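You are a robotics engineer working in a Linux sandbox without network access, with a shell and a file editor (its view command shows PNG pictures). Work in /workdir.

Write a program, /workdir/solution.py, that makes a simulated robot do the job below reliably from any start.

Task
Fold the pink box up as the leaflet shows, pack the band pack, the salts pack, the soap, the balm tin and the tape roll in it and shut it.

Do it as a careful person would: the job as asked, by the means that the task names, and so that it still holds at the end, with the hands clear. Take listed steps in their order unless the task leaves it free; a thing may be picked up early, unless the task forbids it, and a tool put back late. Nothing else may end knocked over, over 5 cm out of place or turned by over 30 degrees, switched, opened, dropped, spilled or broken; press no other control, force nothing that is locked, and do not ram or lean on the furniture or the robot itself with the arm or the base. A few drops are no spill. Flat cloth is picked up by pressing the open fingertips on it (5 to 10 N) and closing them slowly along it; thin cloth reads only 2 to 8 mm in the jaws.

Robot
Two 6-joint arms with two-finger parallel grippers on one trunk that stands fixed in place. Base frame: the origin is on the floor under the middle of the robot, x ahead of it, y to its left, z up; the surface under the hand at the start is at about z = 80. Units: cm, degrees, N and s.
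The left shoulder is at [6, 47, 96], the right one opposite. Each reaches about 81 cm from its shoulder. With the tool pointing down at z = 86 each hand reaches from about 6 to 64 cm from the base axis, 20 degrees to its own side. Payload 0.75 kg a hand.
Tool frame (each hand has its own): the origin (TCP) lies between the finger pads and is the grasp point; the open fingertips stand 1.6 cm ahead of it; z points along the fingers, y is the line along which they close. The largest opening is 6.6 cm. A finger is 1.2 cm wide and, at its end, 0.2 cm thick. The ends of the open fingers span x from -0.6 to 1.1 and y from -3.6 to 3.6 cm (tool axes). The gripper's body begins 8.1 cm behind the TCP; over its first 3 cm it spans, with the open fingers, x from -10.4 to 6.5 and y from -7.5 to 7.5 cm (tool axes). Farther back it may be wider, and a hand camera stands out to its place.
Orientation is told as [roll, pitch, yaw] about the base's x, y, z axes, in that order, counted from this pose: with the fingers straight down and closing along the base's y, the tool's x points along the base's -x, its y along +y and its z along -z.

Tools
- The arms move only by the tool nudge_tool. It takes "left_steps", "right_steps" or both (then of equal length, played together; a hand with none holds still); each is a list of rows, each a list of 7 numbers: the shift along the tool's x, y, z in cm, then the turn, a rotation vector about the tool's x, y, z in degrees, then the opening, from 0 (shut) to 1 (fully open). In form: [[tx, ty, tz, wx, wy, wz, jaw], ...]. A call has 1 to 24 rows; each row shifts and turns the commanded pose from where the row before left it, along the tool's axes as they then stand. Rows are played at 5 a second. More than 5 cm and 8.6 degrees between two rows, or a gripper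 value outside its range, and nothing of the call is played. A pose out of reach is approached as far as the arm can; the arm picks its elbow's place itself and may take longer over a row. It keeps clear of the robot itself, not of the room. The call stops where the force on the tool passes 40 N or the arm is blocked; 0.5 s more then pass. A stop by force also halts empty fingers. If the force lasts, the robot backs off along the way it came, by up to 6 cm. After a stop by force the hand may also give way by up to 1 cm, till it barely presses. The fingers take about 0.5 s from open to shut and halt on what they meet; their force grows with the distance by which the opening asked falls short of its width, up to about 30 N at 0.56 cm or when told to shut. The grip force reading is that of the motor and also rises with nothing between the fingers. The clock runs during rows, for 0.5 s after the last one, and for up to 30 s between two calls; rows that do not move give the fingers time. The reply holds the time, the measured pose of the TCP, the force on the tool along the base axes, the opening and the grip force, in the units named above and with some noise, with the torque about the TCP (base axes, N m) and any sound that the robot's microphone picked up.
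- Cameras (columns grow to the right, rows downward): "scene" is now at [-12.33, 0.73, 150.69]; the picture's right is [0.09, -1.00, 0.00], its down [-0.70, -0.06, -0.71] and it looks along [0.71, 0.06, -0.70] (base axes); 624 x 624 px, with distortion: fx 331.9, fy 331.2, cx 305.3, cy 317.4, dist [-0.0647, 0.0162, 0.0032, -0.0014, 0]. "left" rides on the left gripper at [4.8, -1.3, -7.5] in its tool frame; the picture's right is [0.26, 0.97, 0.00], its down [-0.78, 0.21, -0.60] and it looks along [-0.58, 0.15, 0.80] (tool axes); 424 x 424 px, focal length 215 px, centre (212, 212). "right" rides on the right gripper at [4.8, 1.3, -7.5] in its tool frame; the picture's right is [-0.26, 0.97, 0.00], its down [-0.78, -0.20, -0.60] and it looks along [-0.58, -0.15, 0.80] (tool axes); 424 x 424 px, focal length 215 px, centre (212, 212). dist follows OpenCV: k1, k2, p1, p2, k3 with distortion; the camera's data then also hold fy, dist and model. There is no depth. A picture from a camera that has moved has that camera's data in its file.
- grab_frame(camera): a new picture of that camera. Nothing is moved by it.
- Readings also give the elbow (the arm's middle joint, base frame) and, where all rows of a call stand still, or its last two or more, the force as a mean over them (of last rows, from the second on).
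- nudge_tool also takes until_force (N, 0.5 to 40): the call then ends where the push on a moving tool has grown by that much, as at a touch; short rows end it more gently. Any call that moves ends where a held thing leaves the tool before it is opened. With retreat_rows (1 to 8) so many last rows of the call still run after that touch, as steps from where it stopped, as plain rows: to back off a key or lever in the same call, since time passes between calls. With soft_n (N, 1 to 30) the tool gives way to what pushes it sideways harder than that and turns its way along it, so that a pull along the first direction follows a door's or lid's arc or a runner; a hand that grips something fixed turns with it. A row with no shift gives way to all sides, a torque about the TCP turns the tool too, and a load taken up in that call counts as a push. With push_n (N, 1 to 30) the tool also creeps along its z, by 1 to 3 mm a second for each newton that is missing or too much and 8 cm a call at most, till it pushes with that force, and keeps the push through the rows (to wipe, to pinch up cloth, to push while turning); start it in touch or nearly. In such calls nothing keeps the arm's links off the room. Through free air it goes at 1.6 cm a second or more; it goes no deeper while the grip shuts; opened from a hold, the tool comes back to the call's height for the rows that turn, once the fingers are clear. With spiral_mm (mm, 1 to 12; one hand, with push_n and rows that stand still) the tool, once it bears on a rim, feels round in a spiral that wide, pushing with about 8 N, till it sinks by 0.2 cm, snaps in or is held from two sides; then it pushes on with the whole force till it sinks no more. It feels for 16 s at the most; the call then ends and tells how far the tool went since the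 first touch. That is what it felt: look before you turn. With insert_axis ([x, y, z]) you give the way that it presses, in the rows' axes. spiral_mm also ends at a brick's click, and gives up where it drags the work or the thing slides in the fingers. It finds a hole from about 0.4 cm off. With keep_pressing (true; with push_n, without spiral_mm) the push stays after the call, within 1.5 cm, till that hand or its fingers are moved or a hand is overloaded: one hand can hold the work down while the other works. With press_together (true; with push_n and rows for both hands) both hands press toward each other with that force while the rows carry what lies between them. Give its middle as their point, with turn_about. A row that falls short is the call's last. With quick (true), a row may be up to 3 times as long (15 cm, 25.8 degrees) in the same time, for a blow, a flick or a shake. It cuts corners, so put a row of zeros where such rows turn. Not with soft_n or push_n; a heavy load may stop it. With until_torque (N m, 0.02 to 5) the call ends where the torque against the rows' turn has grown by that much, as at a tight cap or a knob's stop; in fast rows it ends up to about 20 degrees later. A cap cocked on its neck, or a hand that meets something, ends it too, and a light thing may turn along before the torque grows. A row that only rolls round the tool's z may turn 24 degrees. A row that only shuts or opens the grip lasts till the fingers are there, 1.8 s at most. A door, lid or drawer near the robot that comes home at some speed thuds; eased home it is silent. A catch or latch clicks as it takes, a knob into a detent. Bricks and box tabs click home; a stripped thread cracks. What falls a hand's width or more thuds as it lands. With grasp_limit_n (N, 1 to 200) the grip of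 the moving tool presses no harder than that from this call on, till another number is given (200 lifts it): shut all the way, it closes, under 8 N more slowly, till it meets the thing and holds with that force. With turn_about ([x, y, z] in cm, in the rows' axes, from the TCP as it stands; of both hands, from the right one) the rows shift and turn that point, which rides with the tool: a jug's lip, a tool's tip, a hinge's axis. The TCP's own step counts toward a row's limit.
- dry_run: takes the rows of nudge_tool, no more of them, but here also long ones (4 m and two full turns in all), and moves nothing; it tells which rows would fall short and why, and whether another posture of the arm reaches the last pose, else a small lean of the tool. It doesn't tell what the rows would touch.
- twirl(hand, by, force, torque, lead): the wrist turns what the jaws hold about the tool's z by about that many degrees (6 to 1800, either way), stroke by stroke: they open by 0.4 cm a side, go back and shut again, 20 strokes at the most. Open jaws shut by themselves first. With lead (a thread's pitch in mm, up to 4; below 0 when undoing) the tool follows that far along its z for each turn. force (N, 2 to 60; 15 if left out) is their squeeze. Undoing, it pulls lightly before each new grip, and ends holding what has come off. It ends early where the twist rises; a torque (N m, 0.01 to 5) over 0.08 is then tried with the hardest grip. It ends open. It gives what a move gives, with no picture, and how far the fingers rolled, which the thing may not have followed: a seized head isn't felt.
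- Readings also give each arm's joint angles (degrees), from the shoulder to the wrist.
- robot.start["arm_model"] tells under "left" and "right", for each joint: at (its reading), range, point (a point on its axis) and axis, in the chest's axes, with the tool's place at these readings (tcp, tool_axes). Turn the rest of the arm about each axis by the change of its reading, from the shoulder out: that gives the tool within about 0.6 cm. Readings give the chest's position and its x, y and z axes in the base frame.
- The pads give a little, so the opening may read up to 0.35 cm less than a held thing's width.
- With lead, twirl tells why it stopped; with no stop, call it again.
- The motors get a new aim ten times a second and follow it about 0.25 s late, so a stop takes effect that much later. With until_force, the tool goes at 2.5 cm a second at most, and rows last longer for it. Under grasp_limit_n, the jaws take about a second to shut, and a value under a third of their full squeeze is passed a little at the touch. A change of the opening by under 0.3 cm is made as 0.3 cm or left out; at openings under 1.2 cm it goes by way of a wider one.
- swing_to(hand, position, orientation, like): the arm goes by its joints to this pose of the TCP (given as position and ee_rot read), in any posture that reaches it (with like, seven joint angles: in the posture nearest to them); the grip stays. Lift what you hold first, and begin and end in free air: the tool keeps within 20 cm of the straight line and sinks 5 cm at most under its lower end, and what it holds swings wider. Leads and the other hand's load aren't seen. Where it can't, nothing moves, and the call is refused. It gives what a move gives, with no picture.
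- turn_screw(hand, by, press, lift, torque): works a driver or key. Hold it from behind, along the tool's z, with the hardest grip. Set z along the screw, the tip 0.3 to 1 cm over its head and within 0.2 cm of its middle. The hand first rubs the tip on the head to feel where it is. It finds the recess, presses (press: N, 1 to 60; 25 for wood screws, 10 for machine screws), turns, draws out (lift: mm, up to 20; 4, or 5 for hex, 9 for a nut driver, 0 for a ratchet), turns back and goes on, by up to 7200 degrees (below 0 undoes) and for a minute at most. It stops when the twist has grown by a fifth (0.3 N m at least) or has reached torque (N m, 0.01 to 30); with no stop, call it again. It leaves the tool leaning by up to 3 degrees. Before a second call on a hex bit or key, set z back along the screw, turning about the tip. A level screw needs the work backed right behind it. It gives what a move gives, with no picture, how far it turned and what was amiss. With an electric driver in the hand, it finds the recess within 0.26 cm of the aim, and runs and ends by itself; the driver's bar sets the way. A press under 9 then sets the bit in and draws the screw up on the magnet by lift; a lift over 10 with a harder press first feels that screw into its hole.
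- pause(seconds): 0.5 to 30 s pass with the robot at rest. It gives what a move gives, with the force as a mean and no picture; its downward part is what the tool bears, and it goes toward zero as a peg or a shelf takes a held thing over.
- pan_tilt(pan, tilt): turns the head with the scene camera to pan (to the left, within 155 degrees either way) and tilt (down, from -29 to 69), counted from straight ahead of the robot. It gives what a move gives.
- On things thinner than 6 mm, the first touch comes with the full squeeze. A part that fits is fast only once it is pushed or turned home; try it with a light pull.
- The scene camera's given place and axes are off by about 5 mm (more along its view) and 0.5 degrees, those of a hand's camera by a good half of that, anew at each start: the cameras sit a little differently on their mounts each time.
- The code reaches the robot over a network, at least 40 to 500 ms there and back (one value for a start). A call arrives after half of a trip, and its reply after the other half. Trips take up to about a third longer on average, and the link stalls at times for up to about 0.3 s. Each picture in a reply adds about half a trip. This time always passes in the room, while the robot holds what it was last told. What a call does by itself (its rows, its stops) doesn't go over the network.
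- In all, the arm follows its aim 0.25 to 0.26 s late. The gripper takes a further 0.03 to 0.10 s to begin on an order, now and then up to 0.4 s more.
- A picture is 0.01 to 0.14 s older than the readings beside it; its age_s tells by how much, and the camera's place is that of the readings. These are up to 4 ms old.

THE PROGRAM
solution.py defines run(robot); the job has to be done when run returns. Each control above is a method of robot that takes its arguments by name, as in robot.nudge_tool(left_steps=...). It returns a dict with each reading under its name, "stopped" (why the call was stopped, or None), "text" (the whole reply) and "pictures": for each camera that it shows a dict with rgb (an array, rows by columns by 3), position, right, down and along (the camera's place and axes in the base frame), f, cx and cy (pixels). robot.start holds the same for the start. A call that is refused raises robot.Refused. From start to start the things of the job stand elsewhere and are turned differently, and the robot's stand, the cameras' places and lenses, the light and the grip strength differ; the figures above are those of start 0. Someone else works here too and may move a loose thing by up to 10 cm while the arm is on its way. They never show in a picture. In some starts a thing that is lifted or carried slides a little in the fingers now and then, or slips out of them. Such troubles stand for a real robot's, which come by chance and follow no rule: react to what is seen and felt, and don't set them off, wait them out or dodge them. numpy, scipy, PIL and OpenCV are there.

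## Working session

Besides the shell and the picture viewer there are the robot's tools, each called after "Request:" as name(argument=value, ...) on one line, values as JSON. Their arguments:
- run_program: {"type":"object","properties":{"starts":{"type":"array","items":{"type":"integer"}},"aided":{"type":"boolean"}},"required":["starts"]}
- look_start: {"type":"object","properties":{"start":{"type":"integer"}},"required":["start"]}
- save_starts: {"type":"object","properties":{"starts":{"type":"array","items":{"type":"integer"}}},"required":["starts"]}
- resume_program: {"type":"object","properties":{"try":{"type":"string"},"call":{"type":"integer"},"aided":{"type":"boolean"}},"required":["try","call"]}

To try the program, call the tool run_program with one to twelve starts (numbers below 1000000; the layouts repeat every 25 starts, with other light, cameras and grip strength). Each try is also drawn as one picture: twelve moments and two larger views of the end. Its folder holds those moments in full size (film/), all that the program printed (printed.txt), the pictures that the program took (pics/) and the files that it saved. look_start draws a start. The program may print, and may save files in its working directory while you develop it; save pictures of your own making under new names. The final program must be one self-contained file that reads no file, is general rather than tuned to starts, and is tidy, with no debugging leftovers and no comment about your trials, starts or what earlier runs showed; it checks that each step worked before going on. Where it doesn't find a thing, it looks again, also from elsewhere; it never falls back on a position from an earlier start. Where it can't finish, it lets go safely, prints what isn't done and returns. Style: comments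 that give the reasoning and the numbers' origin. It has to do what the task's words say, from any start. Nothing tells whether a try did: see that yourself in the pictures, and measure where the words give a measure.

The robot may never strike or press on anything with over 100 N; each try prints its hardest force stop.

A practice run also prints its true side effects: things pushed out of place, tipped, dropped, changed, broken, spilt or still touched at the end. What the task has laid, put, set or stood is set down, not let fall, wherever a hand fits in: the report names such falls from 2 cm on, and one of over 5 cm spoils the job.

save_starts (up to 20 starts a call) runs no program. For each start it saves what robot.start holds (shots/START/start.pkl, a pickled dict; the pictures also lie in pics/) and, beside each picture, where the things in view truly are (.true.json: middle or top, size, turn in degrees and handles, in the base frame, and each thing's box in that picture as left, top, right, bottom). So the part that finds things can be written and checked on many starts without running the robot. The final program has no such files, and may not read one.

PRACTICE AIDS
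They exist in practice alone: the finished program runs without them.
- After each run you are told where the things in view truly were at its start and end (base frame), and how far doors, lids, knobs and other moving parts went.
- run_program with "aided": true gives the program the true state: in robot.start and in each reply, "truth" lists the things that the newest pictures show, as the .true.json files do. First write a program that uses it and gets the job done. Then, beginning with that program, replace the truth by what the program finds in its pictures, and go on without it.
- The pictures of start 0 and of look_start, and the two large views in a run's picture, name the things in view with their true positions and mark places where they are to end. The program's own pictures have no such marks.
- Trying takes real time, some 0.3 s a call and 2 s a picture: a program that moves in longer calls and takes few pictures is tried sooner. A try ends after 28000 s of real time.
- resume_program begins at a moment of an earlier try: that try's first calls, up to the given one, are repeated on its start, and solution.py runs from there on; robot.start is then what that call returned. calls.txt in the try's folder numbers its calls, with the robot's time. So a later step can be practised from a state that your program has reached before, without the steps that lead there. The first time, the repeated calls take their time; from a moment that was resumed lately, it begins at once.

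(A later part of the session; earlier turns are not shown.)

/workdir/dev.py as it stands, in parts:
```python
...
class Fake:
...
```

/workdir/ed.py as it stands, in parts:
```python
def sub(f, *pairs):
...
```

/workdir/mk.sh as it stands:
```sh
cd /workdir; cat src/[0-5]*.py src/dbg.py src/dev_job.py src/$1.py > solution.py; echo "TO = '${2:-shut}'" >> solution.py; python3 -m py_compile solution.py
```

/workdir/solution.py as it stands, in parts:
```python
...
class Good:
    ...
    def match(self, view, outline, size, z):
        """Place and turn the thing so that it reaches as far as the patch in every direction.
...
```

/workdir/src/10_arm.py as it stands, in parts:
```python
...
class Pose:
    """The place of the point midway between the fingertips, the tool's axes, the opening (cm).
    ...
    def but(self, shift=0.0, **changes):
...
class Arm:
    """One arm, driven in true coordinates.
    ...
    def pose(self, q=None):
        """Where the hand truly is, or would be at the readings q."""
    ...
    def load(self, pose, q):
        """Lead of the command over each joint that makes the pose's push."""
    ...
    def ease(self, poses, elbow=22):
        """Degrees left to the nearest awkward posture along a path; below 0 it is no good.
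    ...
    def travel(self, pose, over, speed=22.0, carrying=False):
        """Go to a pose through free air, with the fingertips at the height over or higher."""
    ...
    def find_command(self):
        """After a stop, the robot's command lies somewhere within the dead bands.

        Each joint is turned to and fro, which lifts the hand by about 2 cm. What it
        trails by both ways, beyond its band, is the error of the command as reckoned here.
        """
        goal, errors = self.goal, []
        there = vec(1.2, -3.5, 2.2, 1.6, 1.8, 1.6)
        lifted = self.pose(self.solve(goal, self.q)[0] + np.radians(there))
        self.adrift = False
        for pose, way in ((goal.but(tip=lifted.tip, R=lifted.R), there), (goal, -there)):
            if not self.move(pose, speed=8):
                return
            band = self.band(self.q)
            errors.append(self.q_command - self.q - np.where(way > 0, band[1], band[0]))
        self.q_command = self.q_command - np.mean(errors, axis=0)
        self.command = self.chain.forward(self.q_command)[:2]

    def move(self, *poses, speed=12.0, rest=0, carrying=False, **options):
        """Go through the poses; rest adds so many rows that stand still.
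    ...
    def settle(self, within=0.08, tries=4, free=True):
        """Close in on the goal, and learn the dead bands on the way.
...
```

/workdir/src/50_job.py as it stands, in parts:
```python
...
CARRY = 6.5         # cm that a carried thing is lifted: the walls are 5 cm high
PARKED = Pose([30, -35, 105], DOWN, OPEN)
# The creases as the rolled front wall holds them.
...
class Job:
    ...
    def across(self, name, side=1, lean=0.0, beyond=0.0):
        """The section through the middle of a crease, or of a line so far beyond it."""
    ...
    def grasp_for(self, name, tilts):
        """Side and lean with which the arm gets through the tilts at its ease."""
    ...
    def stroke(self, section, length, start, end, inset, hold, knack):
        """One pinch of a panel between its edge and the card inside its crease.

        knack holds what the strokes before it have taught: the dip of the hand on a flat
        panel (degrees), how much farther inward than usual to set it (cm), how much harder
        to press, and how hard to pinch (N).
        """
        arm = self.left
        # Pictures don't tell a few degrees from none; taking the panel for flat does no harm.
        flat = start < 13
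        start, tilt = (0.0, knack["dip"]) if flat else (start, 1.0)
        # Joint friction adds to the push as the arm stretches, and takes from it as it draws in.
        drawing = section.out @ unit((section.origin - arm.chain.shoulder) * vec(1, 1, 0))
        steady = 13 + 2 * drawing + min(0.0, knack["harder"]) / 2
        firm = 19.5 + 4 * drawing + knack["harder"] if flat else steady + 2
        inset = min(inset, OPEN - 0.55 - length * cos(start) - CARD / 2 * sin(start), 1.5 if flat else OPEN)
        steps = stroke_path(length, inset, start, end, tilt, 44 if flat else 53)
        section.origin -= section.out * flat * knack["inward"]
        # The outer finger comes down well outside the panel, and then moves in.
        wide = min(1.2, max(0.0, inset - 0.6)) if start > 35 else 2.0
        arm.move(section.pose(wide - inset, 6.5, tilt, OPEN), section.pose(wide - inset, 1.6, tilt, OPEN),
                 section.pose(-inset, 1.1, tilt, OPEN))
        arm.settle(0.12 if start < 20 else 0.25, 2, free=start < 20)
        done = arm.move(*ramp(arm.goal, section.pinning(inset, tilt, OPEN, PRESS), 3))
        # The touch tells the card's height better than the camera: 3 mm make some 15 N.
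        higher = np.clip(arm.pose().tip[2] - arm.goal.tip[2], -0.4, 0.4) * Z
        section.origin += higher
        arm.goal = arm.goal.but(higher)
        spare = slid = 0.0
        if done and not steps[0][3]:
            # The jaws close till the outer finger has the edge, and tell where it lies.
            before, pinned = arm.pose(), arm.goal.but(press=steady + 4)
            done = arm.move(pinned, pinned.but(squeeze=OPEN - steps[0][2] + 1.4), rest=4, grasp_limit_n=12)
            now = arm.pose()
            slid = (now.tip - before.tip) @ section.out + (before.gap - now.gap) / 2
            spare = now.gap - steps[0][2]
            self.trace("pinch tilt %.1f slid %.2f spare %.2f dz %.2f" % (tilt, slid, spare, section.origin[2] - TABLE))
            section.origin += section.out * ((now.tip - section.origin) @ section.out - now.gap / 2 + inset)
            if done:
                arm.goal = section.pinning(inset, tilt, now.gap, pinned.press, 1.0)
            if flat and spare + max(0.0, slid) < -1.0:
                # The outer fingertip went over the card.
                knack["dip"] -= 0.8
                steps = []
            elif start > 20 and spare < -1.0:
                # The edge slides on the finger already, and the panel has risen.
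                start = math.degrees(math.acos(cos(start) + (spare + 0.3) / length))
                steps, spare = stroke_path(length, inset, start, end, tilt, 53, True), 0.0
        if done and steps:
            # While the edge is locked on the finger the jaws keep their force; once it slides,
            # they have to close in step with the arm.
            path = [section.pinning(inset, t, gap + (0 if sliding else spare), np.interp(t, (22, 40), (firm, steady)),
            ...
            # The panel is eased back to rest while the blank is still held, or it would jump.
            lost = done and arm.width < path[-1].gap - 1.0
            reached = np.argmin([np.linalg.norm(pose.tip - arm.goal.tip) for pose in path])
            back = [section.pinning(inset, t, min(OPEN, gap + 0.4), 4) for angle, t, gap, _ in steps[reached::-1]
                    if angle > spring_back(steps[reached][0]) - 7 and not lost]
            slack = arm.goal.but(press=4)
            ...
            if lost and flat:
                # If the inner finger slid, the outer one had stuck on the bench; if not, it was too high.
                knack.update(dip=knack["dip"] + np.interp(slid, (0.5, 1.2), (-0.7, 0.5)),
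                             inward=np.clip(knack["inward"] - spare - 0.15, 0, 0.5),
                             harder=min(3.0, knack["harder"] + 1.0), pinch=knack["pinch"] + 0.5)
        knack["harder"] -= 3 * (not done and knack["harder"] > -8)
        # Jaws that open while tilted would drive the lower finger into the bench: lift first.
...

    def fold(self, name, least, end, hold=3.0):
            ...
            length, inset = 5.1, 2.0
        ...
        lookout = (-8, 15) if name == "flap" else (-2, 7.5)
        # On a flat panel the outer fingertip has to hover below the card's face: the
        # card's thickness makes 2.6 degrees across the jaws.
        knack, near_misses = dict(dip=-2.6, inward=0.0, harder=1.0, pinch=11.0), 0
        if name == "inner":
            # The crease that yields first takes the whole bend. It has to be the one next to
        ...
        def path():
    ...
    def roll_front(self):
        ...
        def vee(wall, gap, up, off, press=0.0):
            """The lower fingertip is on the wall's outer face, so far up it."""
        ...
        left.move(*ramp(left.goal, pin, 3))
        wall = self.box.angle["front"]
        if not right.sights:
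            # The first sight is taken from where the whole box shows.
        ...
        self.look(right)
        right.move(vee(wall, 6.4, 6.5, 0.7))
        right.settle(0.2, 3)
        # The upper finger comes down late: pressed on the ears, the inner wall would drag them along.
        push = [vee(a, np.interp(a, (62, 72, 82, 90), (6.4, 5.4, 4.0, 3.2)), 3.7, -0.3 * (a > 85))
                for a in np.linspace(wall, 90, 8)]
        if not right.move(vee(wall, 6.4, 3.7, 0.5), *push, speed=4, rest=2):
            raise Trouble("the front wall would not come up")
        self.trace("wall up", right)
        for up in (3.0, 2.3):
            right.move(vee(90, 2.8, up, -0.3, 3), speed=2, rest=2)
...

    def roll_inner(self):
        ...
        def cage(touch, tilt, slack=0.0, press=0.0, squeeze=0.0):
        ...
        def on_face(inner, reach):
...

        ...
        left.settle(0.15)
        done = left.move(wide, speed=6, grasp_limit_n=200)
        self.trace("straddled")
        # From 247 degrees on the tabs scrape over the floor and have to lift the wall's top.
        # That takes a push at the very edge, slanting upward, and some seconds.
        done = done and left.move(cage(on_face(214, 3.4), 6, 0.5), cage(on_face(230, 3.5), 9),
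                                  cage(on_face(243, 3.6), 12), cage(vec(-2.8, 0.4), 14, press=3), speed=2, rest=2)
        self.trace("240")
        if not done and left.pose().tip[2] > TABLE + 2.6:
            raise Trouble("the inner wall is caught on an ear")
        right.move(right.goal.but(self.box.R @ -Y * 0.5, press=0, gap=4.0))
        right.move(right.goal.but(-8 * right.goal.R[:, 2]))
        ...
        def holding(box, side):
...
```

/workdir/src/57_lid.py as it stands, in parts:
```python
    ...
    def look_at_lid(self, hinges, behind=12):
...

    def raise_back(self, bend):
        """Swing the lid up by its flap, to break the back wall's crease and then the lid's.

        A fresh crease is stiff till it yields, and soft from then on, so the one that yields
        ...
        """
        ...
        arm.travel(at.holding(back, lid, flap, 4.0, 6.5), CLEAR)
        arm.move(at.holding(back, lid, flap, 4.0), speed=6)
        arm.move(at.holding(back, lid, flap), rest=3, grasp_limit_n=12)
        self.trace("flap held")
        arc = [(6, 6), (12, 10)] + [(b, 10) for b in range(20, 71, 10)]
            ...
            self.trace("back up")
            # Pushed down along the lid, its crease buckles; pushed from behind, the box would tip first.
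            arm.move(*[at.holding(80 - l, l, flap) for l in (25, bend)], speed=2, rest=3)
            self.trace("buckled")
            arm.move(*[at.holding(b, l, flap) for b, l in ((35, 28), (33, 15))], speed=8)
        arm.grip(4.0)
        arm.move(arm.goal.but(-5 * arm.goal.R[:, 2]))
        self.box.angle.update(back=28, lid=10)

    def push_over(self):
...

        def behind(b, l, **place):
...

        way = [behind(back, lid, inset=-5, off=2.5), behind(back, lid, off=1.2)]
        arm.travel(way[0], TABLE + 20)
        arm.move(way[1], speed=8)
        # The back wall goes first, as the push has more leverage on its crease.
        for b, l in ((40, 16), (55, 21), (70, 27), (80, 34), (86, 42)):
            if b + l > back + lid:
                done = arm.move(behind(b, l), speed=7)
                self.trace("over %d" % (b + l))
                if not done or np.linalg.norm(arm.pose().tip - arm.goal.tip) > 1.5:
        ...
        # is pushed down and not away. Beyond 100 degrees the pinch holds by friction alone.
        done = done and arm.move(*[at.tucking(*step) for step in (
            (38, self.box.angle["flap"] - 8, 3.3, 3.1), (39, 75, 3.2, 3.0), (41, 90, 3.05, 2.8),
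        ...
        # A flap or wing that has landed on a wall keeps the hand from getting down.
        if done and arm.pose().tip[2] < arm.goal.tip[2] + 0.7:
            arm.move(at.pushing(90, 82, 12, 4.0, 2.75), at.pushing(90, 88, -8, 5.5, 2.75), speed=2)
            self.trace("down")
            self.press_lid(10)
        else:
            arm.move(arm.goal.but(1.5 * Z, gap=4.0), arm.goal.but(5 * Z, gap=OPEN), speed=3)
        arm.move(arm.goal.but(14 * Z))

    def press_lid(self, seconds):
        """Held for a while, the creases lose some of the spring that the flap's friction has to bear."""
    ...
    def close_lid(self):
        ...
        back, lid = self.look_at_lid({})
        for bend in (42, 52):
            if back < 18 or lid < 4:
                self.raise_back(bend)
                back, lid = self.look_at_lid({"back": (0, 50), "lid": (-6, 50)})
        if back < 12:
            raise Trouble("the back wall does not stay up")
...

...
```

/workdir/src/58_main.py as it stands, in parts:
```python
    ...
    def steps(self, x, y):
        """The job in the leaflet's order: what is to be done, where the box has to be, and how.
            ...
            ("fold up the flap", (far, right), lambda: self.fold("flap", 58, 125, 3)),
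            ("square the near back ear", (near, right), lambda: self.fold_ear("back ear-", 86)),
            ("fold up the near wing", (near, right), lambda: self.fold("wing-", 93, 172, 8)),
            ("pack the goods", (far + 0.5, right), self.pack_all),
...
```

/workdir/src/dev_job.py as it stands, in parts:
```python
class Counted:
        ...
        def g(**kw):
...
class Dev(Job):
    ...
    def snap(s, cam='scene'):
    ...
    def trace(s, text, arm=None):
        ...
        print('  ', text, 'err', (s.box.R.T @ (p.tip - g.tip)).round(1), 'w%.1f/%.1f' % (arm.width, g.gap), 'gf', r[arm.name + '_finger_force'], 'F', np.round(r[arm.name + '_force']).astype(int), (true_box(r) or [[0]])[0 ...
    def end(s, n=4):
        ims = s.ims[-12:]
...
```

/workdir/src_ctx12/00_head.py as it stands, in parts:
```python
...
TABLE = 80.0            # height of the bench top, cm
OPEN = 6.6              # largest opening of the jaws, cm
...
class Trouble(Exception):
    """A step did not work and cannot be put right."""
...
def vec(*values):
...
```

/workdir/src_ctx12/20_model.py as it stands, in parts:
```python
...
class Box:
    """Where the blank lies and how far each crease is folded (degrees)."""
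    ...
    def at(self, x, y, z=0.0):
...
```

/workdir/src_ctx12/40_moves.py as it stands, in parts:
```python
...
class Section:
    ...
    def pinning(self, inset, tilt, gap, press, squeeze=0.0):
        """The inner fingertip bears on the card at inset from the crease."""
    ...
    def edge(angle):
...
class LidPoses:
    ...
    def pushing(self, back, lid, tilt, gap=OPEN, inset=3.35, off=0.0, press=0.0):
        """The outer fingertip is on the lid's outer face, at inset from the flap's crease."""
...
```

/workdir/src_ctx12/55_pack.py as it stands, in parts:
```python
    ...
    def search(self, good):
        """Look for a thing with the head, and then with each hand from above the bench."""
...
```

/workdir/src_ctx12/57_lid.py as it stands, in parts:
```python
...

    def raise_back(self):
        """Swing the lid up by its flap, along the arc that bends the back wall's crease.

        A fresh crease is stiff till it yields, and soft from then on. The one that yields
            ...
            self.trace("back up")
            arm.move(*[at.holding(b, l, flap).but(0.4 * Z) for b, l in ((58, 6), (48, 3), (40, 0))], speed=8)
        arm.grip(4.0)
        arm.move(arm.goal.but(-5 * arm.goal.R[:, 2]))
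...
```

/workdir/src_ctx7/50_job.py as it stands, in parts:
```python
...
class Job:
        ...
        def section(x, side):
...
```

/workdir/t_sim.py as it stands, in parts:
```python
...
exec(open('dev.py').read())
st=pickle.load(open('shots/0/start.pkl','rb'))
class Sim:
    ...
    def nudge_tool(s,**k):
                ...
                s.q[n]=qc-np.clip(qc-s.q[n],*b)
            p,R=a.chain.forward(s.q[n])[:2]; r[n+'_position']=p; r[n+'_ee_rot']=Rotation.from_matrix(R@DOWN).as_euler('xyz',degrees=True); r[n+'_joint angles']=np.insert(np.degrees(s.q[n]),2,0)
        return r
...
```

```bash
cd /workdir && cat > fl.py <<'EOF'
import re,glob,sys,numpy as np
def flats(pat):
    for d in sorted(glob.glob('runs/%s_*'%pat)):
        L=open(d+'/printed.txt').read().split('\n'); name=None
        for i,l in enumerate(L):
            m=re.match(r'look (\d+) .*\) ([a-z +-]+)=(-?\d+)',l)
            if m: n,name,a=int(m.group(1)),m.group(2),int(m.group(3))
            m=re.search(r'pinch tilt (\S+) slid (\S+) spare (\S+) dz (\S+) err \[([^]]*)\].* F \[([^]]*)\]',l)
            if m and a<13:
                t,sl,sp,dz=map(float,m.groups()[:4]); F=float(m.group(6).split()[2])
                stop='STOP' in L[i-1]
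                nxt=next((x for x in L[i+1:i+4] if 'stroke' in x or x.startswith('look')),'')
                s=re.search(r'press (\S+) err \[([^]]*)\] w(\S+)/(\S+)',nxt)
                b=next((re.match(r'look (\d+) .*\) ([a-z +-]+)=(-?\d+)',x) for x in L[i+1:] if x.startswith('look')),None)
                after=int(b.group(3)) if b else -99
                ok=bool(s) and float(s.group(3))>float(s.group(4))-0.8
                yield dict(run=d[5:8],st=d[-3:],n=n,name=name,a=a,t=t,sl=sl,sp=sp,dz=dz,F=F,stop=stop,stroke=bool(s),ok=ok,after=after,ez=float(s.group(2).split()[2]) if s else 0,press=s.group(1) if s else '')
if __name__=='__main__':
    for pat in sys.argv[1:]:
        R=list(flats(pat)); print(pat,{k:'%d/%d'%(sum(r['ok'] for r in R if r['name']==k),sum(r['name']==k for r in R)) for k in dict.fromkeys(r['name'] for r in R)})
        G=[r for r in R if r['ok']]
        for k in ('sl','sp','F','dz'): print(' ok',k,np.percentile([r[k] for r in G],[2,25,50,75,98]).round(2))
        for r in R:
            if not r['ok']: print(' %s %s t%.1f sl%.1f sp%.1f dz%.1f F%d %s>%d'%(r['st'],r['name'],r['t'],r['sl'],r['sp'],r['dz'],r['F'],'STOP' if r['stop'] else '' if r['stroke'] else 'over',r['after']),end=';')
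        print()
EOF
python3 fl.py 079 080; python3 - <<'EOF'
import pickle,numpy as np
np.set_printoptions(suppress=True,linewidth=200)
M=pickle.load(open('/workdir/runs/080_start106/moves.pkl','rb'))
for m in M:
    if m['arm']=='left' and m['by']=='travel' and m['n']>440 and m['n']<925: print(m['n'],m['err'].round(1),np.degrees(m['q']-m['want']).round(1),np.degrees(m['learnt'][:,1:3]).round(1).ravel())
EOF
```

```text
079 {'side-': '11/42', 'side+': '8/30', 'top': '24/31', 'front': '11/13', 'wing+': '5/20', 'flap': '7/10', 'wing-': '5/9'}
 ok sl [0.   0.12 0.34 0.59 1.23]
 ok sp [-0.93 -0.48 -0.21 -0.01  0.28]
 ok F [16. 21. 26. 30. 33.]
 ok dz [-0.18 -0.11 -0.04  0.03  0.22]
 104 side- t-2.6 sl0.3 sp-0.5 dz-0.1 F17 >5; 104 side+ t-2.6 sl0.3 sp0.0 dz-0.1 F23 >0; 104 side+ t-3.3 sl0.8 sp-0.5 dz0.0 F23 >1; 104 side+ t-3.5 sl0.6 sp-0.2 dz0.0 F23 >6; 104 flap t-2.6 sl0.9 sp-0.3 dz-0.1 F20 >11; 104 wing- t-2.6 sl0.3 sp-0.4 dz-0.0 F17 >13; 106 side+ t-2.6 sl0.4 sp-0.1 dz-0.0 F20 >4; 106 wing+ t-2.6 sl0.3 sp0.5 dz-0.0 F30 >0; 107 side- t-2.6 sl0.2 sp-0.4 dz-0.1 F16 >-1; 107 side- t-3.3 sl0.1 sp-0.2 dz-0.1 F21 >1; 107 side+ t-2.6 sl0.5 sp-0.1 dz0.1 F24 >0; 107 side+ t-3.3 sl1.1 sp-1.0 dz0.1 F19 >0; 107 side+ t-3.0 sl1.2 sp-1.3 dz0.3 F17 >0; 107 side+ t-2.5 sl1.3 sp-1.3 dz0.2 F18 >2; 107 side+ t-2.0 sl1.3 sp-1.3 dz0.2 F19 >1; 107 side+ t-2.6 sl0.3 sp0.1 dz0.1 F32 >3; 107 wing+ t-2.6 sl0.3 sp0.0 dz0.0 F31 >23; 108 side+ t-2.6 sl0.2 sp-0.0 dz-0.0 F30 >9; 108 front t-2.6 sl0.1 sp-0.1 dz0.0 F29 >18; 109 side- t-2.6 sl0.1 sp-0.2 dz-0.0 F17 >6; 109 side+ t-2.6 sl0.6 sp-0.4 dz0.0 F26 >-1; 109 side+ t-3.2 sl0.7 sp-0.5 dz0.0 F19 >0; 109 side+ t-3.5 sl0.9 sp-0.6 dz0.0 F19 >14; 110 side- t-2.6 sl0.2 sp-0.3 dz-0.1 F19 >5; 110 side+ t-2.6 sl0.5 sp-0.4 dz-0.1 F29 >1; 110 side+ t-3.3 sl0.6 sp-0.2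 dz0.0 F24 >21; 110 top t-2.6 sl0.0 sp0.2 dz-0.1 F29 >0; 110 wing+ t-2.6 sl0.4 sp0.0 dz0.0 F31 >23; 110 flap t-2.6 sl0.0 sp-0.2 dz-0.1 F30 >3; 110 wing- t-2.6 sl0.3 sp0.5 dz0.0 F-1 STOP>3; 112 side- t-2.6 sl0.1 sp-0.4 dz-0.1 F23 >2; 112 side+ t-2.6 sl0.2 sp-0.1 dz-0.1 F25 >3; 112 wing- t-2.6 sl0.1 sp0.5 dz-0.1 F2 STOP>3; 113 side- t-2.6 sl0.1 sp-0.1 dz0.0 F23 >2; 113 side- t-3.3 sl0.1 sp0.0 dz0.0 F22 >5; 113 side- t-4.0 sl0.4 sp0.1 dz0.2 F6 STOP>5; 113 side- t-4.0 sl1.0 sp-0.5 dz0.2 F36 >5; 113 side- t-3.8 sl0.8 sp-0.3 dz0.1 F37 >6; 113 side- t-3.9 sl0.9 sp-0.4 dz0.2 F32 >7; 113 side- t-2.6 sl0.1 sp-0.2 dz-0.0 F20 >9; 113 side- t-2.6 sl0.1 sp-0.1 dz-0.0 F20 >21; 113 side+ t-2.6 sl0.5 sp-0.2 dz0.3 F24 >7; 113 wing+ t-2.6 sl0.4 sp0.1 dz0.2 F28 >15; 113 flap t-2.6 sl0.0 sp0.0 dz-0.0 F30 >2; 118 side+ t-2.6 sl0.1 sp0.3 dz-0.2 F24 >11; 121 side- t-2.6 sl0.3 sp-0.2 dz0.0 F24 >7; 121 side+ t-2.6 sl0.1 sp0.1 dz-0.1 F28 >14; 121 top t-2.6 sl0.3 sp0.0 dz-0.1 F23 >0; 121 top t-3.3 sl0.6 sp-0.6 dz-0.1 F25 >1; 121 top t-3.8 sl1.4 sp-1.4 dz0.3 F20 >0; 121 top t-3.3 sl1.3 sp-1.4 dz0.2 F17 >0; 121 top t-2.8 sl1.3 sp-1.4 dz0.1 F18 >1; 121 top t-2.3 sl0.0 sp0.5 dz-0.1 F22 >7; 121 wing+ t-2.6 sl0.4 sp0.2 dz0.1 F26 >1; 121 wing+ t-3.3 sl0.8 sp-0.2 dz0.1 F22 >13; 121 wing- t-2.6 sl0.3 sp-0.4 dz0.0 F13 >14; 123 side- t-2.6 sl0.2 sp0.3 dz-0.0 F35 >0; 123 side- t-3.3 sl0.9 sp-0.6 dz0.1 F5 STOP>0; 123 side- t-3.3 sl0.6 sp-0.1 dz0.1 F33 >-1; 123 side- t-3.9 sl1.3 sp-0.9 dz0.1 F35 >-1; 123 side- t-3.4 sl1.8 sp-1.3 dz0.4 F28 >0; 123 side- t-2.9 sl1.6 sp-1.4 dz0.3 F27 >0; 123 side- t-2.4 sl1.7 sp-1.3 dz0.3 F28 >0; 123 side- t-1.9 sl1.7 sp-1.2 dz0.2 F28 >0; 123 side- t-1.4 sl1.7 sp-1.2 dz0.1 F28 >0; 123 side- t-0.9 sl1.1 sp-0.6 dz0.1 F30 >0; 123 side- t-0.5 sl0.1 sp0.2 dz0.0 F18 >2; 123 side- t-2.6 sl0.3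 sp-0.1 dz-0.0 F21 >4; 123 side- t-3.3 sl0.8 sp-0.4 dz0.0 F30 >5; 123 side- t-3.6 sl1.0 sp-0.8 dz0.0 F26 >8; 123 side- t-3.4 sl0.9 sp-0.6 dz0.0 F29 >8; 123 side+ t-2.6 sl0.3 sp-0.1 dz-0.0 F28 >17; 123 front t-2.6 sl0.2 sp-0.1 dz0.0 F28 >23; 123 wing+ t-2.6 sl0.2 sp0.5 dz0.1 F32 >1; 123 wing+ t-3.3 sl0.6 sp-0.1 dz0.0 F22 >0; 123 wing+ t-3.9 sl0.9 sp-0.3 dz0.1 F25 >1; 123 wing+ t-2.6 sl0.4 sp0.2 dz0.0 F32 >13; 124 side- t-2.6 sl1.0 sp-0.5 dz0.1 F28 >12; 124 side+ t-2.6 sl0.3 sp0.0 dz-0.1 F25 >3; 124 wing+ t-2.6 sl0.1 sp0.8 dz-0.1 F32 >3; 124 wing+ t-3.3 sl0.5 sp0.3 dz-0.0 F32 >3; 124 wing+ t-4.0 sl0.8 sp-0.2 dz0.1 F25 >2; 124 wing+ t-4.2 sl1.5 sp-1.1 dz0.1 F21 >-1; 124 wing+ t-2.6 sl0.3 sp0.1 dz-0.0 F28 >15;
080 {'side-': '10/34', 'side+': '10/36', 'top': '24/31', 'front': '10/12', 'wing+': '1/1', 'flap': '1/3', 'wing-': '1/9'}
 ok sl [0.01 0.19 0.42 0.66 1.17]
 ok sp [-0.93 -0.49 -0.13  0.01  0.27]
 ok F [16.   22.   25.   28.   34.76]
 ok dz [-0.19 -0.12 -0.06  0.    0.11]
 100 side- t-2.6 sl0.2 sp-0.4 dz0.0 F21 >9; 100 side- t-3.3 sl0.3 sp0.2 dz0.1 F8 STOP>9; 100 side- t-3.3 sl0.6 sp-0.1 dz0.2 F31 >9; 100 side- t-3.8 sl1.0 sp-0.5 dz0.3 F2 STOP>10; 100 side+ t-2.6 sl0.0 sp-0.1 dz0.0 F32 >-1; 100 side+ t-3.3 sl0.5 sp-0.4 dz0.0 F25 >8; 101 side+ t-2.6 sl0.3 sp0.0 dz-0.1 F26 >3; 101 front t-2.6 sl0.1 sp0.1 dz-0.2 F27 >15; 103 side- t-2.6 sl0.3 sp-0.7 dz-0.1 F14 >2; 103 side- t-3.3 sl0.2 sp-0.2 dz-0.1 F26 >5; 103 side- t-4.0 sl0.5 sp-0.0 dz-0.0 F8 STOP>6; 103 side- t-4.0 sl0.8 sp-0.3 dz0.0 F5 STOP>5; 103 side- t-4.0 sl0.8 sp-0.3 dz0.1 F32 >5; 103 side- t-4.1 sl1.0 sp-0.6 dz0.0 F31 >6; 103 side+ t-2.6 sl0.6 sp-0.3 dz-0.0 F21 >11; 104 side- t-2.6 sl0.3 sp-0.5 dz-0.1 F16 >2; 104 side+ t-2.6 sl0.2 sp-0.1 dz-0.1 F24 >0; 104 side+ t-3.3 sl0.5 sp-0.4 dz-0.1 F26 >3; 105 side- t-2.6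 sl0.1 sp0.2 dz-0.1 F33 >1; 105 side- t-3.3 sl0.3 sp-0.0 dz-0.0 F2 STOP>1; 105 side- t-3.3 sl0.7 sp-0.1 dz-0.0 F33 >1; 105 side- t-3.7 sl1.0 sp-0.6 dz0.0 F32 >0; 105 side- t-3.6 sl0.3 sp0.1 dz-0.0 F34 >3; 105 side- t-4.3 sl1.3 sp-0.8 dz0.1 F32 >6; 105 side- t-3.8 sl1.6 sp-1.2 dz0.3 F32 >6; 105 side+ t-2.6 sl0.1 sp-0.0 dz-0.1 F30 >2; 105 top t-2.6 sl0.1 sp0.3 dz-0.2 F30 >3; 106 side- t-2.6 sl0.3 sp-0.7 dz-0.1 F20 >5; 106 side- t-3.3 sl0.3 sp0.1 dz0.0 F35 >20; 106 side+ t-2.6 sl0.2 sp-0.1 dz-0.1 F23 >6; 106 flap t-2.6 sl0.0 sp0.5 dz-0.2 F37 >0; 106 flap t-3.3 sl1.4 sp-0.7 dz-0.1 F32 >2; 106 wing- t-2.6 sl-0.0 sp0.5 dz0.0 F39 >5; 106 wing- t-3.3 sl0.0 sp0.9 dz0.0 F31 >6; 106 wing- t-4.0 sl0.8 sp0.2 dz0.2 F10 STOP>-2; 106 wing- t-4.0 sl0.6 sp0.3 dz0.2 F28 >7; 106 wing- t-4.5 sl0.7 sp0.3 dz0.2 F11 STOP>6; 106 wing- t-4.5 sl1.0 sp-0.0 dz0.2 F31 >5; 106 wing- t-4.4 sl1.1 sp-0.1 dz0.2 F36 >4; 106 wing- t-4.1 sl0.8 sp-0.0 dz0.2 F36 >4; 108 side+ t-2.6 sl0.5 sp-0.4 dz0.0 F29 >3; 109 side- t-2.6 sl0.2 sp-0.2 dz-0.1 F18 >1; 109 side+ t-2.6 sl0.2 sp0.1 dz-0.0 F25 >-2; 109 side+ t-3.3 sl0.8 sp-0.6 dz0.1 F22 >-1; 109 side+ t-3.5 sl1.2 sp-1.2 dz0.3 F18 >-1; 109 side+ t-3.0 sl1.3 sp-1.3 dz0.3 F17 >-1; 109 side+ t-2.5 sl1.3 sp-1.3 dz0.2 F17 >0; 109 side+ t-2.6 sl0.4 sp-0.3 dz0.0 F24 >-1; 109 side+ t-3.3 sl0.5 sp-0.3 dz0.1 F24 >-1; 109 side+ t-3.9 sl0.9 sp-0.6 dz0.1 F21 >-1; 109 side+ t-4.0 sl0.8 sp-0.5 dz0.1 F20 >0; 109 side+ t-4.2 sl1.2 sp-1.3 dz0.3 F18 >-1; 109 side+ t-3.7 sl1.3 sp-1.4 dz0.3 F19 >0; 109 side+ t-3.2 sl0.5 sp-0.0 dz-0.0 F23 >0; 111 side- t-2.6 sl0.1 sp0.1 dz-0.0 F22 >18; 111 side+ t-2.6 sl0.6 sp-0.3 dz-0.1 F27 >1; 111 side+ t-3.2 sl0.6 sp-0.4 dz-0.1 F18 >13; 111 top t-2.6 sl0.4 sp-0.1 dz-0.2 F20 >0; 111 top t-2.6 sl0.2 sp-0.1 dz-0.2 F18 >0; 111 top t-2.6 sl0.2 sp0.1 dz-0.2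 F23 >7; 118 side- t-2.6 sl0.1 sp-0.3 dz-0.0 F19 >8; 118 side+ t-2.6 sl0.2 sp0.0 dz-0.1 F21 >1; 118 top t-2.6 sl0.1 sp0.1 dz-0.2 F25 >2; 123 side+ t-2.6 sl0.5 sp-0.2 dz-0.0 F26 >19; 123 top t-2.6 sl0.0 sp-0.1 dz-0.2 F28 >11; 124 side- t-2.6 sl0.3 sp-0.2 dz0.0 F24 >4; 124 side+ t-2.6 sl0.6 sp-0.4 dz-0.1 F22 >9; 124 top t-2.6 sl0.1 sp0.2 dz-0.1 F25 >4; 124 front t-2.6 sl0.0 sp0.1 dz-0.0 F31 >23;
444 [-0.1 -0.1 -0.3] [-0.5  0.7 -0.3  1.1  0.5 -0.5] [0.  0.2 0.1 0.6]
455 [-0.1  0.6  0.2] [-0.9 -0.2 -0.1 -0.2  0.4 -0.4] [-0.4  0.2  0.1  0.4]
466 [ 0.2  0.1 -0. ] [-0.7  0.4 -0.5  0.9  0.1 -0.7] [-0.3  0.1  0.   0.3]
477 [ 0.  -0.3  0.3] [ 0.  -0.3 -0.2  0.6  0.2  0.7] [-0.6  0.1  0.   0.6]
488 [0.  0.3 0.1] [-0.4 -0.2 -0.1 -0.2  0.   0.1] [-0.5  0.1  0.   0.4]
491 [ 0.3  0.1 -0.2] [-0.2  0.8 -0.7 -0.4  0.3  0.1] [-0.4  0.1  0.   0.4]
500 [0.3 0.2 0.2] [-0.3 -0.3  0.1 -0.3 -0.3 -0.3] [-0.3  0.1  0.   0.3]
503 [ 0.1 -0.3 -0.1] [-0.2  0.5 -0.3  1.1  0.1 -0.5] [-0.2  0.   0.   0.2]
657 [-0.2 -0.2 -0.1] [ 0.  -0.3  0.4  0.6 -0.1 -0.4] [0.5 0.5 0.9 0.6]
690 [ 0.1 -0.1 -0.2] [ 0.2  0.8 -0.6 -0.2  0.6  1. ] [0.7 0.3 1.2 0.3]
692 [ 0.2 -0.1  0.1] [ 0.1  0.4 -0.7 -0.3  0.4  0.6] [0.6 0.3 0.9 0.2]
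709 [-0.1 -0.3 -0. ] [ 0.7  0.5 -0.8 -1.   0.3  0.7] [0.5 0.2 0.7 0.2]
716 [-0.1 -0.4  0.6] [ 0.4 -0.5 -0.5  0.4  0.5  0.7] [ 0.7 -0.1  0.6 -0.1]
726 [ 0.  -0.3  0.7] [ 0.1 -0.3 -1.   0.5  1.  -0.2] [ 0.6 -0.1  0.5 -0.1]
744 [-0.5 -0.4  0.4] [ 0.8 -0.2 -0.3 -0.3  0.3  0.2] [ 0.4 -0.1  0.4 -0.1]
751 [-0.  -0.2  0.4] [-0.  -0.7  0.1  0.6 -0.2  0.2] [ 0.4 -0.   0.3  0.6]
761 [-0.  -0.4  0.8] [ 0.2 -0.4 -1.1  0.7  1.  -0.4] [ 0.3 -0.   0.2  0.5]
778 [-0.3 -0.4  0.5] [ 1.  -0.2 -0.5 -1.2  0.4  0.1] [ 0.2 -0.   0.2  0.4]
785 [-0.  -0.4  0.9] [ 0.2 -0.9 -0.4  0.8  0.4 -0.1] [ 0.2 -0.   0.3  0.5]
795 [-0.4 -0.3  0.8] [ 0.6 -1.1 -0.2  0.2  0.6 -0.1] [ 0.2 -0.   0.2  0.4]
813 [-0.5 -0.6  0.3] [ 1.2  0.1 -0.8 -1.2  0.4  0.3] [ 0.1 -0.   0.2  0.3]
820 [-0.1 -0.5  0.8] [ 0.3 -0.5 -0.8  0.6  0.7 -0. ] [ 0.4 -0.   0.5  0.2]
830 [-0.1  0.   0.8] [ 0.  -0.8 -0.5  0.1  0.9 -0.4] [ 0.3 -0.   0.4  0.2]
847 [-0.4 -0.3  0.4] [ 0.9 -0.1 -0.6 -1.   0.7 -0.1] [ 0.3 -0.   0.3  0.1]
854 [-0.5 -0.3  0.9] [ 0.3 -1.  -0.1  0.8  0.9 -0.1] [ 0.2 -0.   0.3  0.2]
864 [ 0.  -0.   0.6] [-0.6 -0.4 -0.8  1.   1.1 -1.6] [ 0.2 -0.   0.2  0.2]
874 [-0.1 -0.2  0.3] [-0.2 -0.3 -0.3  1.   0.6 -0.9] [ 0.1 -0.   0.2  0.1]
877 [ 0.1 -0.9  0.1] [ 0.4  0.   0.1  2.   0.6 -1.1] [ 0.1 -0.   0.1  0.1]
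887 [ 0.1 -0.2  0.5] [-0.5 -0.2 -0.7  1.4  0.2 -1.2] [ 0.1 -0.   0.1  0.1]
890 [ 0.  -0.4  0.4] [ 0.  -0.6 -0.2  1.2  0.1 -1.6] [ 0.1 -0.   0.1  0.1]
899 [ 0.1 -0.2  0.6] [-0.5 -0.3 -0.7  1.3  0.3 -1.5] [ 0.1 -0.   0.1  0.1]
902 [ 0.  -0.7  0.5] [ 0.7  0.1  0.3  1.2  1.3 -0.5] [ 0.  -0.   0.1  0. ]
917 [-0.1 -0.6  0.7] [ 0.2 -0.6 -0.6  1.2  0.6 -0.9] [ 0. -0.  0.  0.]
```

```bash
cd /workdir && python3 - <<'EOF'
from fl import *
R=[r for p in ('079','080') for r in flats(p) if r['name']!='top']
for r in R: r['good']=r['ok'] or r['after']>=13
def tab(key,edges,RR=R):
    print(key,' '.join('%s..%s:%d/%d'%(a,b,sum(r['good'] for r in RR if a<=r[key]<b),sum(1 for r in RR if a<=r[key]<b)) for a,b in zip(edges,edges[1:])))
tab('t',[-5,-3.7,-3.1,-2.7,-2.5,0]); tab('a',[-5,3,7,13])
S=[r for r in R if r['t']==-2.6]
tab('sp',[-2,-.6,-.35,-.15,.05,.25,1],S); tab('sl',[-1,.15,.35,.6,2],S); tab('F',[0,18,22,26,30,50],S); tab('dz',[-1,-.1,-.03,.04,1],S)
for r in R: r['x']=r['sp']+r['sl']
tab('x',[-2,-.2,0,.2,.4,.6,2],S);tab('x',[-2,-.2,0,.2,.4,.6,2])
for n in dict.fromkeys(r['name'] for r in R):
    print(n,' '.join('%s:%s%s'%(r['st'][1:],r['press'],'+' if r['good'] else '-') for r in S if r['name']==n and r['run']=='079'))
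print([ (r['st'],r['name'],r['a'],r['t'],r['sl'],r['sp'],r['press']) for r in R if r['good'] and r['t']!=-2.6 and r['a']<4])
for p in ('077','078','074'):
    Q=list(flats(p)); print(p,{k:'%d/%d'%(sum(r['ok'] or r['after']>=13 for r in Q if r['name']==k),sum(r['name']==k for r in Q)) for k in dict.fromkeys(r['name'] for r in Q)})
EOF
```

```text
t -5..-3.7:7/31 -3.7..-3.1:30/60 -3.1..-2.7:2/5 -2.7..-2.5:61/114 -2.5..0:1/9
a -5..3:62/151 3..7:25/48 7..13:14/20
sp -2..-0.6:4/6 -0.6..-0.35:9/19 -0.35..-0.15:12/25 -0.15..0.05:22/37 0.05..0.25:14/18 0.25..1:0/9
sl -1..0.15:22/35 0.15..0.35:13/38 0.35..0.6:20/31 0.6..2:6/10
F 0..18:7/13 18..22:4/15 22..26:8/23 26..30:29/36 30..50:13/26
dz -1..-0.1:8/20 -0.1..-0.03:16/32 -0.03..0.04:23/38 0.04..1:14/24
x -2..-0.2:3/10 -0.2..0:12/20 0..0.2:22/33 0.2..0.4:15/31 0.4..0.6:8/13 0.6..2:1/7
x -2..-0.2:3/10 -0.2..0:15/32 0..0.2:33/51 0.2..0.4:31/63 0.4..0.6:16/44 0.6..2:3/19
side- 04:17/11- 06:17/11+ 07:17/11- 08:18/12+ 09:17/11- 09:17/11+ 10:17/11- 12:18/12- 13:17/11- 13:18/12- 13:18/12+ 18:18/12+ 21:19/12- 23:18/12- 23:18/12- 24:19/12-
side+ 04:24/15- 06:24/15- 07:24/15- 07:24/15- 08:24/15- 09:24/15- 10:24/15- 12:24/15- 13:24/15- 18:24/15- 21:24/15+ 23:24/15+ 24:24/15-
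front 04:23/14+ 06:23/14+ 07:23/14+ 08:23/14+ 09:23/14+ 10:23/14+ 12:23/14+ 13:23/14+ 18:23/14+ 21:23/14+ 23:23/14+ 23:23/14+ 24:23/14+
wing+ 04:24/15+ 06:24/15- 07:24/15+ 08:24/15+ 09:24/15+ 10:24/15+ 12:24/15+ 13:24/15+ 21:24/15- 23:24/15- 23:24/15+ 24:24/15- 24:24/15+
flap 04:21/13- 04:21/13+ 06:21/13+ 07:21/13+ 10:21/13- 12:21/13+ 13:21/13- 21:21/13+
wing- 04:17/11+ 06:17/11+ 07:17/11+ 10:- 10:14/10+ 12:- 12:14/10+ 13:17/11+ 21:17/11+
[('106', 'wing+', 0, -3.3, 0.88, -0.27, '25/15'), ('107', 'side-', 1, -4.0, 0.09, -0.15, '19/11'), ('107', 'side+', 3, -3.3, 0.5, -0.25, '25/15'), ('109', 'side+', 0, -3.5, 0.88, -0.61, '26/15'), ('110', 'side+', 1, -3.3, 0.62, -0.21, '25/15'), ('110', 'flap', 3, -3.3, 1.35, -0.9, '22/13'), ('112', 'side-', 2, -3.3, 0.07, 0.28, '19/12'), ('112', 'side+', 3, -3.3, 0.67, -0.57, '25/15'), ('113', 'flap', 2, -3.3, 0.03, -0.16, '22/13'), ('121', 'wing+', 1, -3.3, 0.78, -0.2, '25/15'), ('124', 'side+', 3, -3.3, 0.83, -0.67, '25/15'), ('101', 'side+', 3, -3.3, 0.74, -0.49, '25/15'), ('104', 'side-', 2, -3.3, 0.19, -0.19, '18/11'), ('104', 'side+', 3, -3.9, 0.91, -0.65, '26/15'), ('105', 'side+', 2, -3.3, 0.87, -0.82, '25/15'), ('106', 'flap', 2, -2.8, 0.43, 0.58, '23/13'), ('108', 'side+', 3, -3.2, 0.93, -0.61, '25/15'), ('109', 'side-', 1, -3.3, 0.18, -0.09, '18/11'), ('109', 'side+', 0, -3.9, 1.18, -1.14, '26/15'), ('111', 'side+', 1, -3.2, 0.61, -0.36, '25/15'), ('118', 'side+', 1, -3.3, 0.5, -0.28, '25/15')]
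077 {'side-': '4/28', 'side+': '4/17', 'top': '8/12', 'front': '4/4', 'wing+': '5/9', 'flap': '4/15', 'wing-': '4/10'}
078 {}
074 {}
```

```bash
cd /workdir && grep -E "^(847|848|849|850|851|852) " runs/079_start106/calls.txt | tr '\n' ' '; grep -E "^(788|789|790|791|792|793) " runs/079_start112/calls.txt | tr '\n' ' '; echo; python3 - <<'EOF'
import pickle,numpy as np,json,glob,os
np.set_printoptions(suppress=True,linewidth=200,precision=1)
exec(open('dev.py').read())
A=Arm(Fake(pickle.load(open('shots/0/start.pkl','rb'))),'left')
for s,n in ((104,853),(106,848),(112,789)):
    M=pickle.load(open('/workdir/runs/079_start%d/moves.pkl'%s,'rb'))
    for m in M:
        if n-1<=m['n']<=n+1 and m['arm']=='left': p=A.pose(m['q']); print(s,m['n'],m['arm'],p.tip,p.R[:,2].round(2))
    for f in sorted(glob.glob('runs/079_start%d/pics/*_left.json'%s)):
        k=int(os.path.basename(f).split('_')[0])
        if k>n-20 and not os.path.exists(f.replace('%d_left'%k,'%d_scene'%(k-1))): print('  ',k,np.round(json.load(open(f))['position']),end='')
    print()
EOF
```

```text
847 1569.2 s nudge_tool 848 1573.9 s nudge_tool 849 1575.0 s nudge_tool 850 1579.9 s nudge_tool 851 1582.3 s nudge_tool 852 1584.1 s nudge_tool 788 1459.6 s nudge_tool 789 1464.3 s nudge_tool 790 1465.4 s nudge_tool 791 1470.3 s nudge_tool 792 1472.8 s nudge_tool 793 1474.6 s nudge_tool 
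104 852 left [38.74 43.91 90.81] [-0.1  -0.95 -0.3 ]
104 853 left [38.8  27.06 99.  ] [-0.06 -0.72 -0.7 ]
   835 [28. 19. 95.]   837 [34. -0. 94.]   853 [35. 18. 96.]
106 847 left [37.85 42.64 90.41] [ 0.05 -0.95 -0.3 ]
106 848 left [39.25 25.43 98.34] [ 0.09 -0.68 -0.73]
   829 [32.  4. 96.]   845 [43. 16. 98.]
112 788 left [37.53 44.32 90.89] [-0.09 -0.95 -0.29]
112 789 left [37.49 27.16 98.96] [-0.06 -0.73 -0.68]
   774 [33.  5. 96.]   789 [42. 17. 99.]
```

```bash
cd /workdir && cat > e.py <<'EOF'
from ed import sub
sub('10_arm.py',
'''        self.adrift = False
        for pose, way in''','''        self.adrift, self.learnt = False, self.learnt - self.learnt.mean(0)
        for pose, way in''')
sub('50_job.py',
'''        wall = self.box.angle["front"]
''','''        wall = max(44, self.box.angle["front"]) if self.box.angle["front"] > 33 else self.box.angle["front"]
''',
'''        right.move(vee(wall, 6.4, 6.5, 0.7))
        right.settle(0.2, 3)
        # The upper finger comes down late: pressed on the ears, the inner wall would drag them along.
        push = [vee(a, np.interp(a, (62, 72, 82, 90), (6.4, 5.4, 4.0, 3.2)), 3.7, -0.3 * (a > 85))
                for a in np.linspace(wall, 90, 8)]
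        if not right.move(vee(wall, 6.4, 3.7, 0.5), *push, speed=4, rest=2):
            raise Trouble("the front wall would not come up")
        self.trace("wall up", right)
''','''        right.move(vee(wall, 3.3, 6.5, 0.7))
        right.settle(0.2, 3)
        # The upper fingertip keeps the inner wall just above the ears: on them, it would drag them along.
        push = [vee(a, np.interp(a, (70, 90), (3.3, 2.9)), np.interp(a, (45, 80), (4.2, 3.7)), -0.3 * (a > 85))
                for a in np.linspace(wall, 90, 6)]
        done = right.move(vee(wall, 3.3, 4.2, 0.5), *push, speed=4, rest=2)
        self.trace("wall up", right)
        if not done or right.width > right.goal.gap + 0.7:
            raise Trouble("the front wall would not come up")
''',
'''        if not done and left.pose().tip[2] > TABLE + 2.6:
            raise Trouble("the inner wall is caught on an ear")
''','''        if left.pose().tip[2] > TABLE + 2.3:
            raise Trouble("the inner wall would not come down")
''',
'''        done = left.move(wide, speed=6, grasp_limit_n=200)
        self.trace("straddled")
''','''        straddles = left.move(wide, speed=6, grasp_limit_n=200)
        self.trace("straddled")
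''',
'''        done = done and left.move(cage(on_face(214, 3.4), 6, 0.5), cage(on_face(230, 3.5), 9),
                                  cage(on_face(243, 3.6), 12), cage(vec(-2.8, 0.4), 14, press=3), speed=2, rest=2)
''','''        if straddles:
            left.move(cage(on_face(214, 3.4), 6, 0.5), cage(on_face(230, 3.5), 9), cage(on_face(243, 3.6), 12),
                      cage(vec(-2.8, 0.4), 14, press=3), speed=2, rest=2)
''',
'''        knack holds what the strokes before it have taught: the dip of the hand on a flat
        panel (degrees), how much farther inward than usual to set it (cm), how much harder
        to press, and how hard to pinch (N).
''','''        knack holds what the strokes before it have taught: how many have slipped off the
        flat panel, how much harder than usual to press, and how hard to pinch (N).
''',
'''        start, tilt = (0.0, knack["dip"]) if flat else (start, 1.0)
''','''        start, (tilt, inward) = (0.0, DIPS[knack["slips"] % len(DIPS)]) if flat else (start, (1.0, 0.0))
''',
'''section.out * flat * knack["inward"]''','''section.out * inward''',
'''            before, pinned = arm.pose(), arm.goal.but(press=steady + 4)
            done = arm.move(pinned, pinned.but(squeeze=OPEN - steps[0][2] + 1.4), rest=4, grasp_limit_n=12)
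''','''            before, pinned, squeeze = arm.pose(), arm.goal.but(press=steady + 4), OPEN - steps[0][2] + 1.4
            done = arm.move(pinned, pinned.but(squeeze=squeeze), rest=4, grasp_limit_n=12)
            for _ in range(2):
                if done and flat and arm.width > steps[0][2] + 0.25:
                    tilt += 0.7     # the outer fingertip has stuck on the bench, short of the edge
                    done = arm.move(section.pinning(inset, tilt, OPEN, pinned.press, squeeze), rest=3)
''',
'''            if flat and spare + max(0.0, slid) < -1.0:
                # The outer fingertip went over the card.
                knack["dip"] -= 0.8
''','''            if flat and spare < -1.2:
                # The outer fingertip went over the card.
                knack["slips"] += 1
''',
'''                # If the inner finger slid, the outer one had stuck on the bench; if not, it was too high.
                knack.update(dip=knack["dip"] + np.interp(slid, (0.5, 1.2), (-0.7, 0.5)),
                             inward=np.clip(knack["inward"] - spare - 0.15, 0, 0.5),
                             harder=min(3.0, knack["harder"] + 1.0), pinch=knack["pinch"] + 0.5)
''','''                knack.update(slips=knack["slips"] + 1, harder=min(3, knack["harder"] + 1), pinch=knack["pinch"] + 0.5)
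''',
'''        # On a flat panel the outer fingertip has to hover below the card's face: the
        # card's thickness makes 2.6 degrees across the jaws.
        knack, near_misses = dict(dip=-2.6, inward=0.0, harder=1.0, pinch=11.0), 0
''','''        knack, near_misses = dict(slips=0, harder=1.0, pinch=11.0), 0
''',
'''PARKED = Pose(''','''# On a flat panel the outer fingertip has to hover below the card's face, whose height makes 2.6
# degrees across the jaws. The hand's tilt is known to a degree only, so several dips are tried;
# with the deeper ones, where that tip may stick on the bench, it is set some cm nearer the edge.
DIPS = ((-2.7, 0.0), (-3.3, 0.2), (-2.9, 0.15), (-3.6, 0.2), (-2.2, 0.0))
PARKED = Pose(''')
sub('57_lid.py',
'''    def raise_back(self, bend):
        """Swing the lid up by its flap, to break the back wall's crease and then the lid's.
''','''    def raise_back(self):
        """Swing the lid up by its flap, along the arc that bends the back wall's crease.
''',
'''        arm.move(at.holding(back, lid, flap, 4.0), speed=6)
''','''        arm.move(at.holding(back, lid, flap, 4.0), speed=6)
        arm.settle(0.3, 2)
''',
'''            # Pushed down along the lid, its crease buckles; pushed from behind, the box would tip first.
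            arm.move(*[at.holding(80 - l, l, flap) for l in (25, bend)], speed=2, rest=3)
            self.trace("buckled")
            arm.move(*[at.holding(b, l, flap) for b, l in ((35, 28), (33, 15))], speed=8)
''','''            arm.move(*[at.holding(b, l, flap).but(0.4 * Z) for b, l in ((58, 6), (48, 3), (40, 0))], speed=8)
''','update(back=28, lid=10)','update(back=28, lid=0)',
'''        way = [behind(back, lid, inset=-5, off=2.5), behind(back, lid, off=1.2)]
        arm.travel(way[0], TABLE + 20)
        arm.move(way[1], speed=8)
        # The back wall goes first, as the push has more leverage on its crease.
        for b, l in ((40, 16), (55, 21), (70, 27), (80, 34), (86, 42)):
            if b + l > back + lid:
                done = arm.move(behind(b, l), speed=7)
''','''        way = [behind(back, lid, inset=-5, off=2.5), behind(back, lid, inset=2.1, off=1.2)]
        arm.travel(way[0], TABLE + 20)
        arm.move(way[1], speed=8)
        arm.settle(0.3, 2)
        # The back wall goes first: its crease is the softer, and the push has more leverage on it.
        # The flap's edge swings out between the jaws, and passes only if the push is near its crease.
        for b, l, inset in ((40, 10, 2.0), (60, 12, 2.0), (76, 16, 2.1), (82, 30, 2.6), (86, 42, 3.2)):
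            if b + l > back + lid:
                done = arm.move(behind(b, l, inset=inset), speed=7)
''',
'''        done = done and arm.move(*[at.tucking''','''        high = max(0.0, arm.pose().tip[2] - arm.goal.tip[2])
        done = arm.move(*[at.tucking''',
'''        if done and arm.pose().tip[2] < arm.goal.tip[2] + 0.7:
            arm.move(at.pushing(90, 82, 12, 4.0, 2.75), at.pushing(90, 88, -8, 5.5, 2.75), speed=2)
            self.trace("down")
            self.press_lid(10)
        else:
            arm.move(arm.goal.but(1.5 * Z, gap=4.0), arm.goal.but(5 * Z, gap=OPEN), speed=3)
''','''        if not done or arm.pose().tip[2] > arm.goal.tip[2] + high + 0.8:
            arm.move(at.pushing(90, 70, 10, 5.5, 2.75), *way[::-1], speed=6)
            raise Trouble("the flap does not go in")
        arm.move(at.pushing(90, 82, 12, 4.0, 2.75), at.pushing(90, 88, -8, 5.5, 2.75), speed=2)
        self.trace("down")
        self.press_lid(10)
''',
'''        for bend in (42, 52):
            if back < 18 or lid < 4:
                self.raise_back(bend)
                back, lid = self.look_at_lid({"back": (0, 50), "lid": (-6, 50)})
''','''        if back < 18:
            self.raise_back()
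            back, lid = self.look_at_lid({"back": (0, 50), "lid": (-6, 50)})
''')
sub('58_main.py','''("fold up the near wing", (near, right),''','''("fold up the near wing", (46.5, right),''','''("square the near back ear", (near, right),''','''("square the near back ear", (46.5, right),''')
sub('dev_job.py','''    def end(s, n=4):''','''        if text.startswith(('over', 'tucked', 'wall up', '240')) and (r['stopped'] or np.linalg.norm(p.tip - g.tip) > 1.3): s.snap(); s.snap('left'); s.snap('right'); cv2.imwrite('jam_%d.png' % s.robot.n, np.hstack(s.ims[-3:]))
    def end(s, n=4):''')
EOF
python3 e.py && python3 - <<'EOF'
from ed import sub
sub('50_job.py','''        wall = max(44, self.box.angle["front"]) if self.box.angle["front"] > 33 else self.box.angle["front"]
''','''        # Behind its bent top, the wall looks some degrees flatter than it is.
        wall = min(self.box.angle["front"] + 4, 60)
''')
EOF
sh mk.sh x20 && python3 - <<'EOF'
exec(open('dev.py').read())
J=Job(Fake(pickle.load(open('shots/0/start.pkl','rb'))))
for x,y in ((46.5,22),(46.5,27.5),(49,22),(40,22)):
    J.box=Box(x,y,0); g=J.grasp_for('wing-',range(-3,58,10)); s=J.across('wing-',*g); print(x,y,g,round(J.left.ease([s.pinning(3.8,t,6,0) for t in range(-3,58,10)])))
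EOF
```

```text
46.5 22 (-1, 0) 9
46.5 27.5 (1, 0) 9
49 22 (-1, 0) 4
40 22 (1, 0) 19
```

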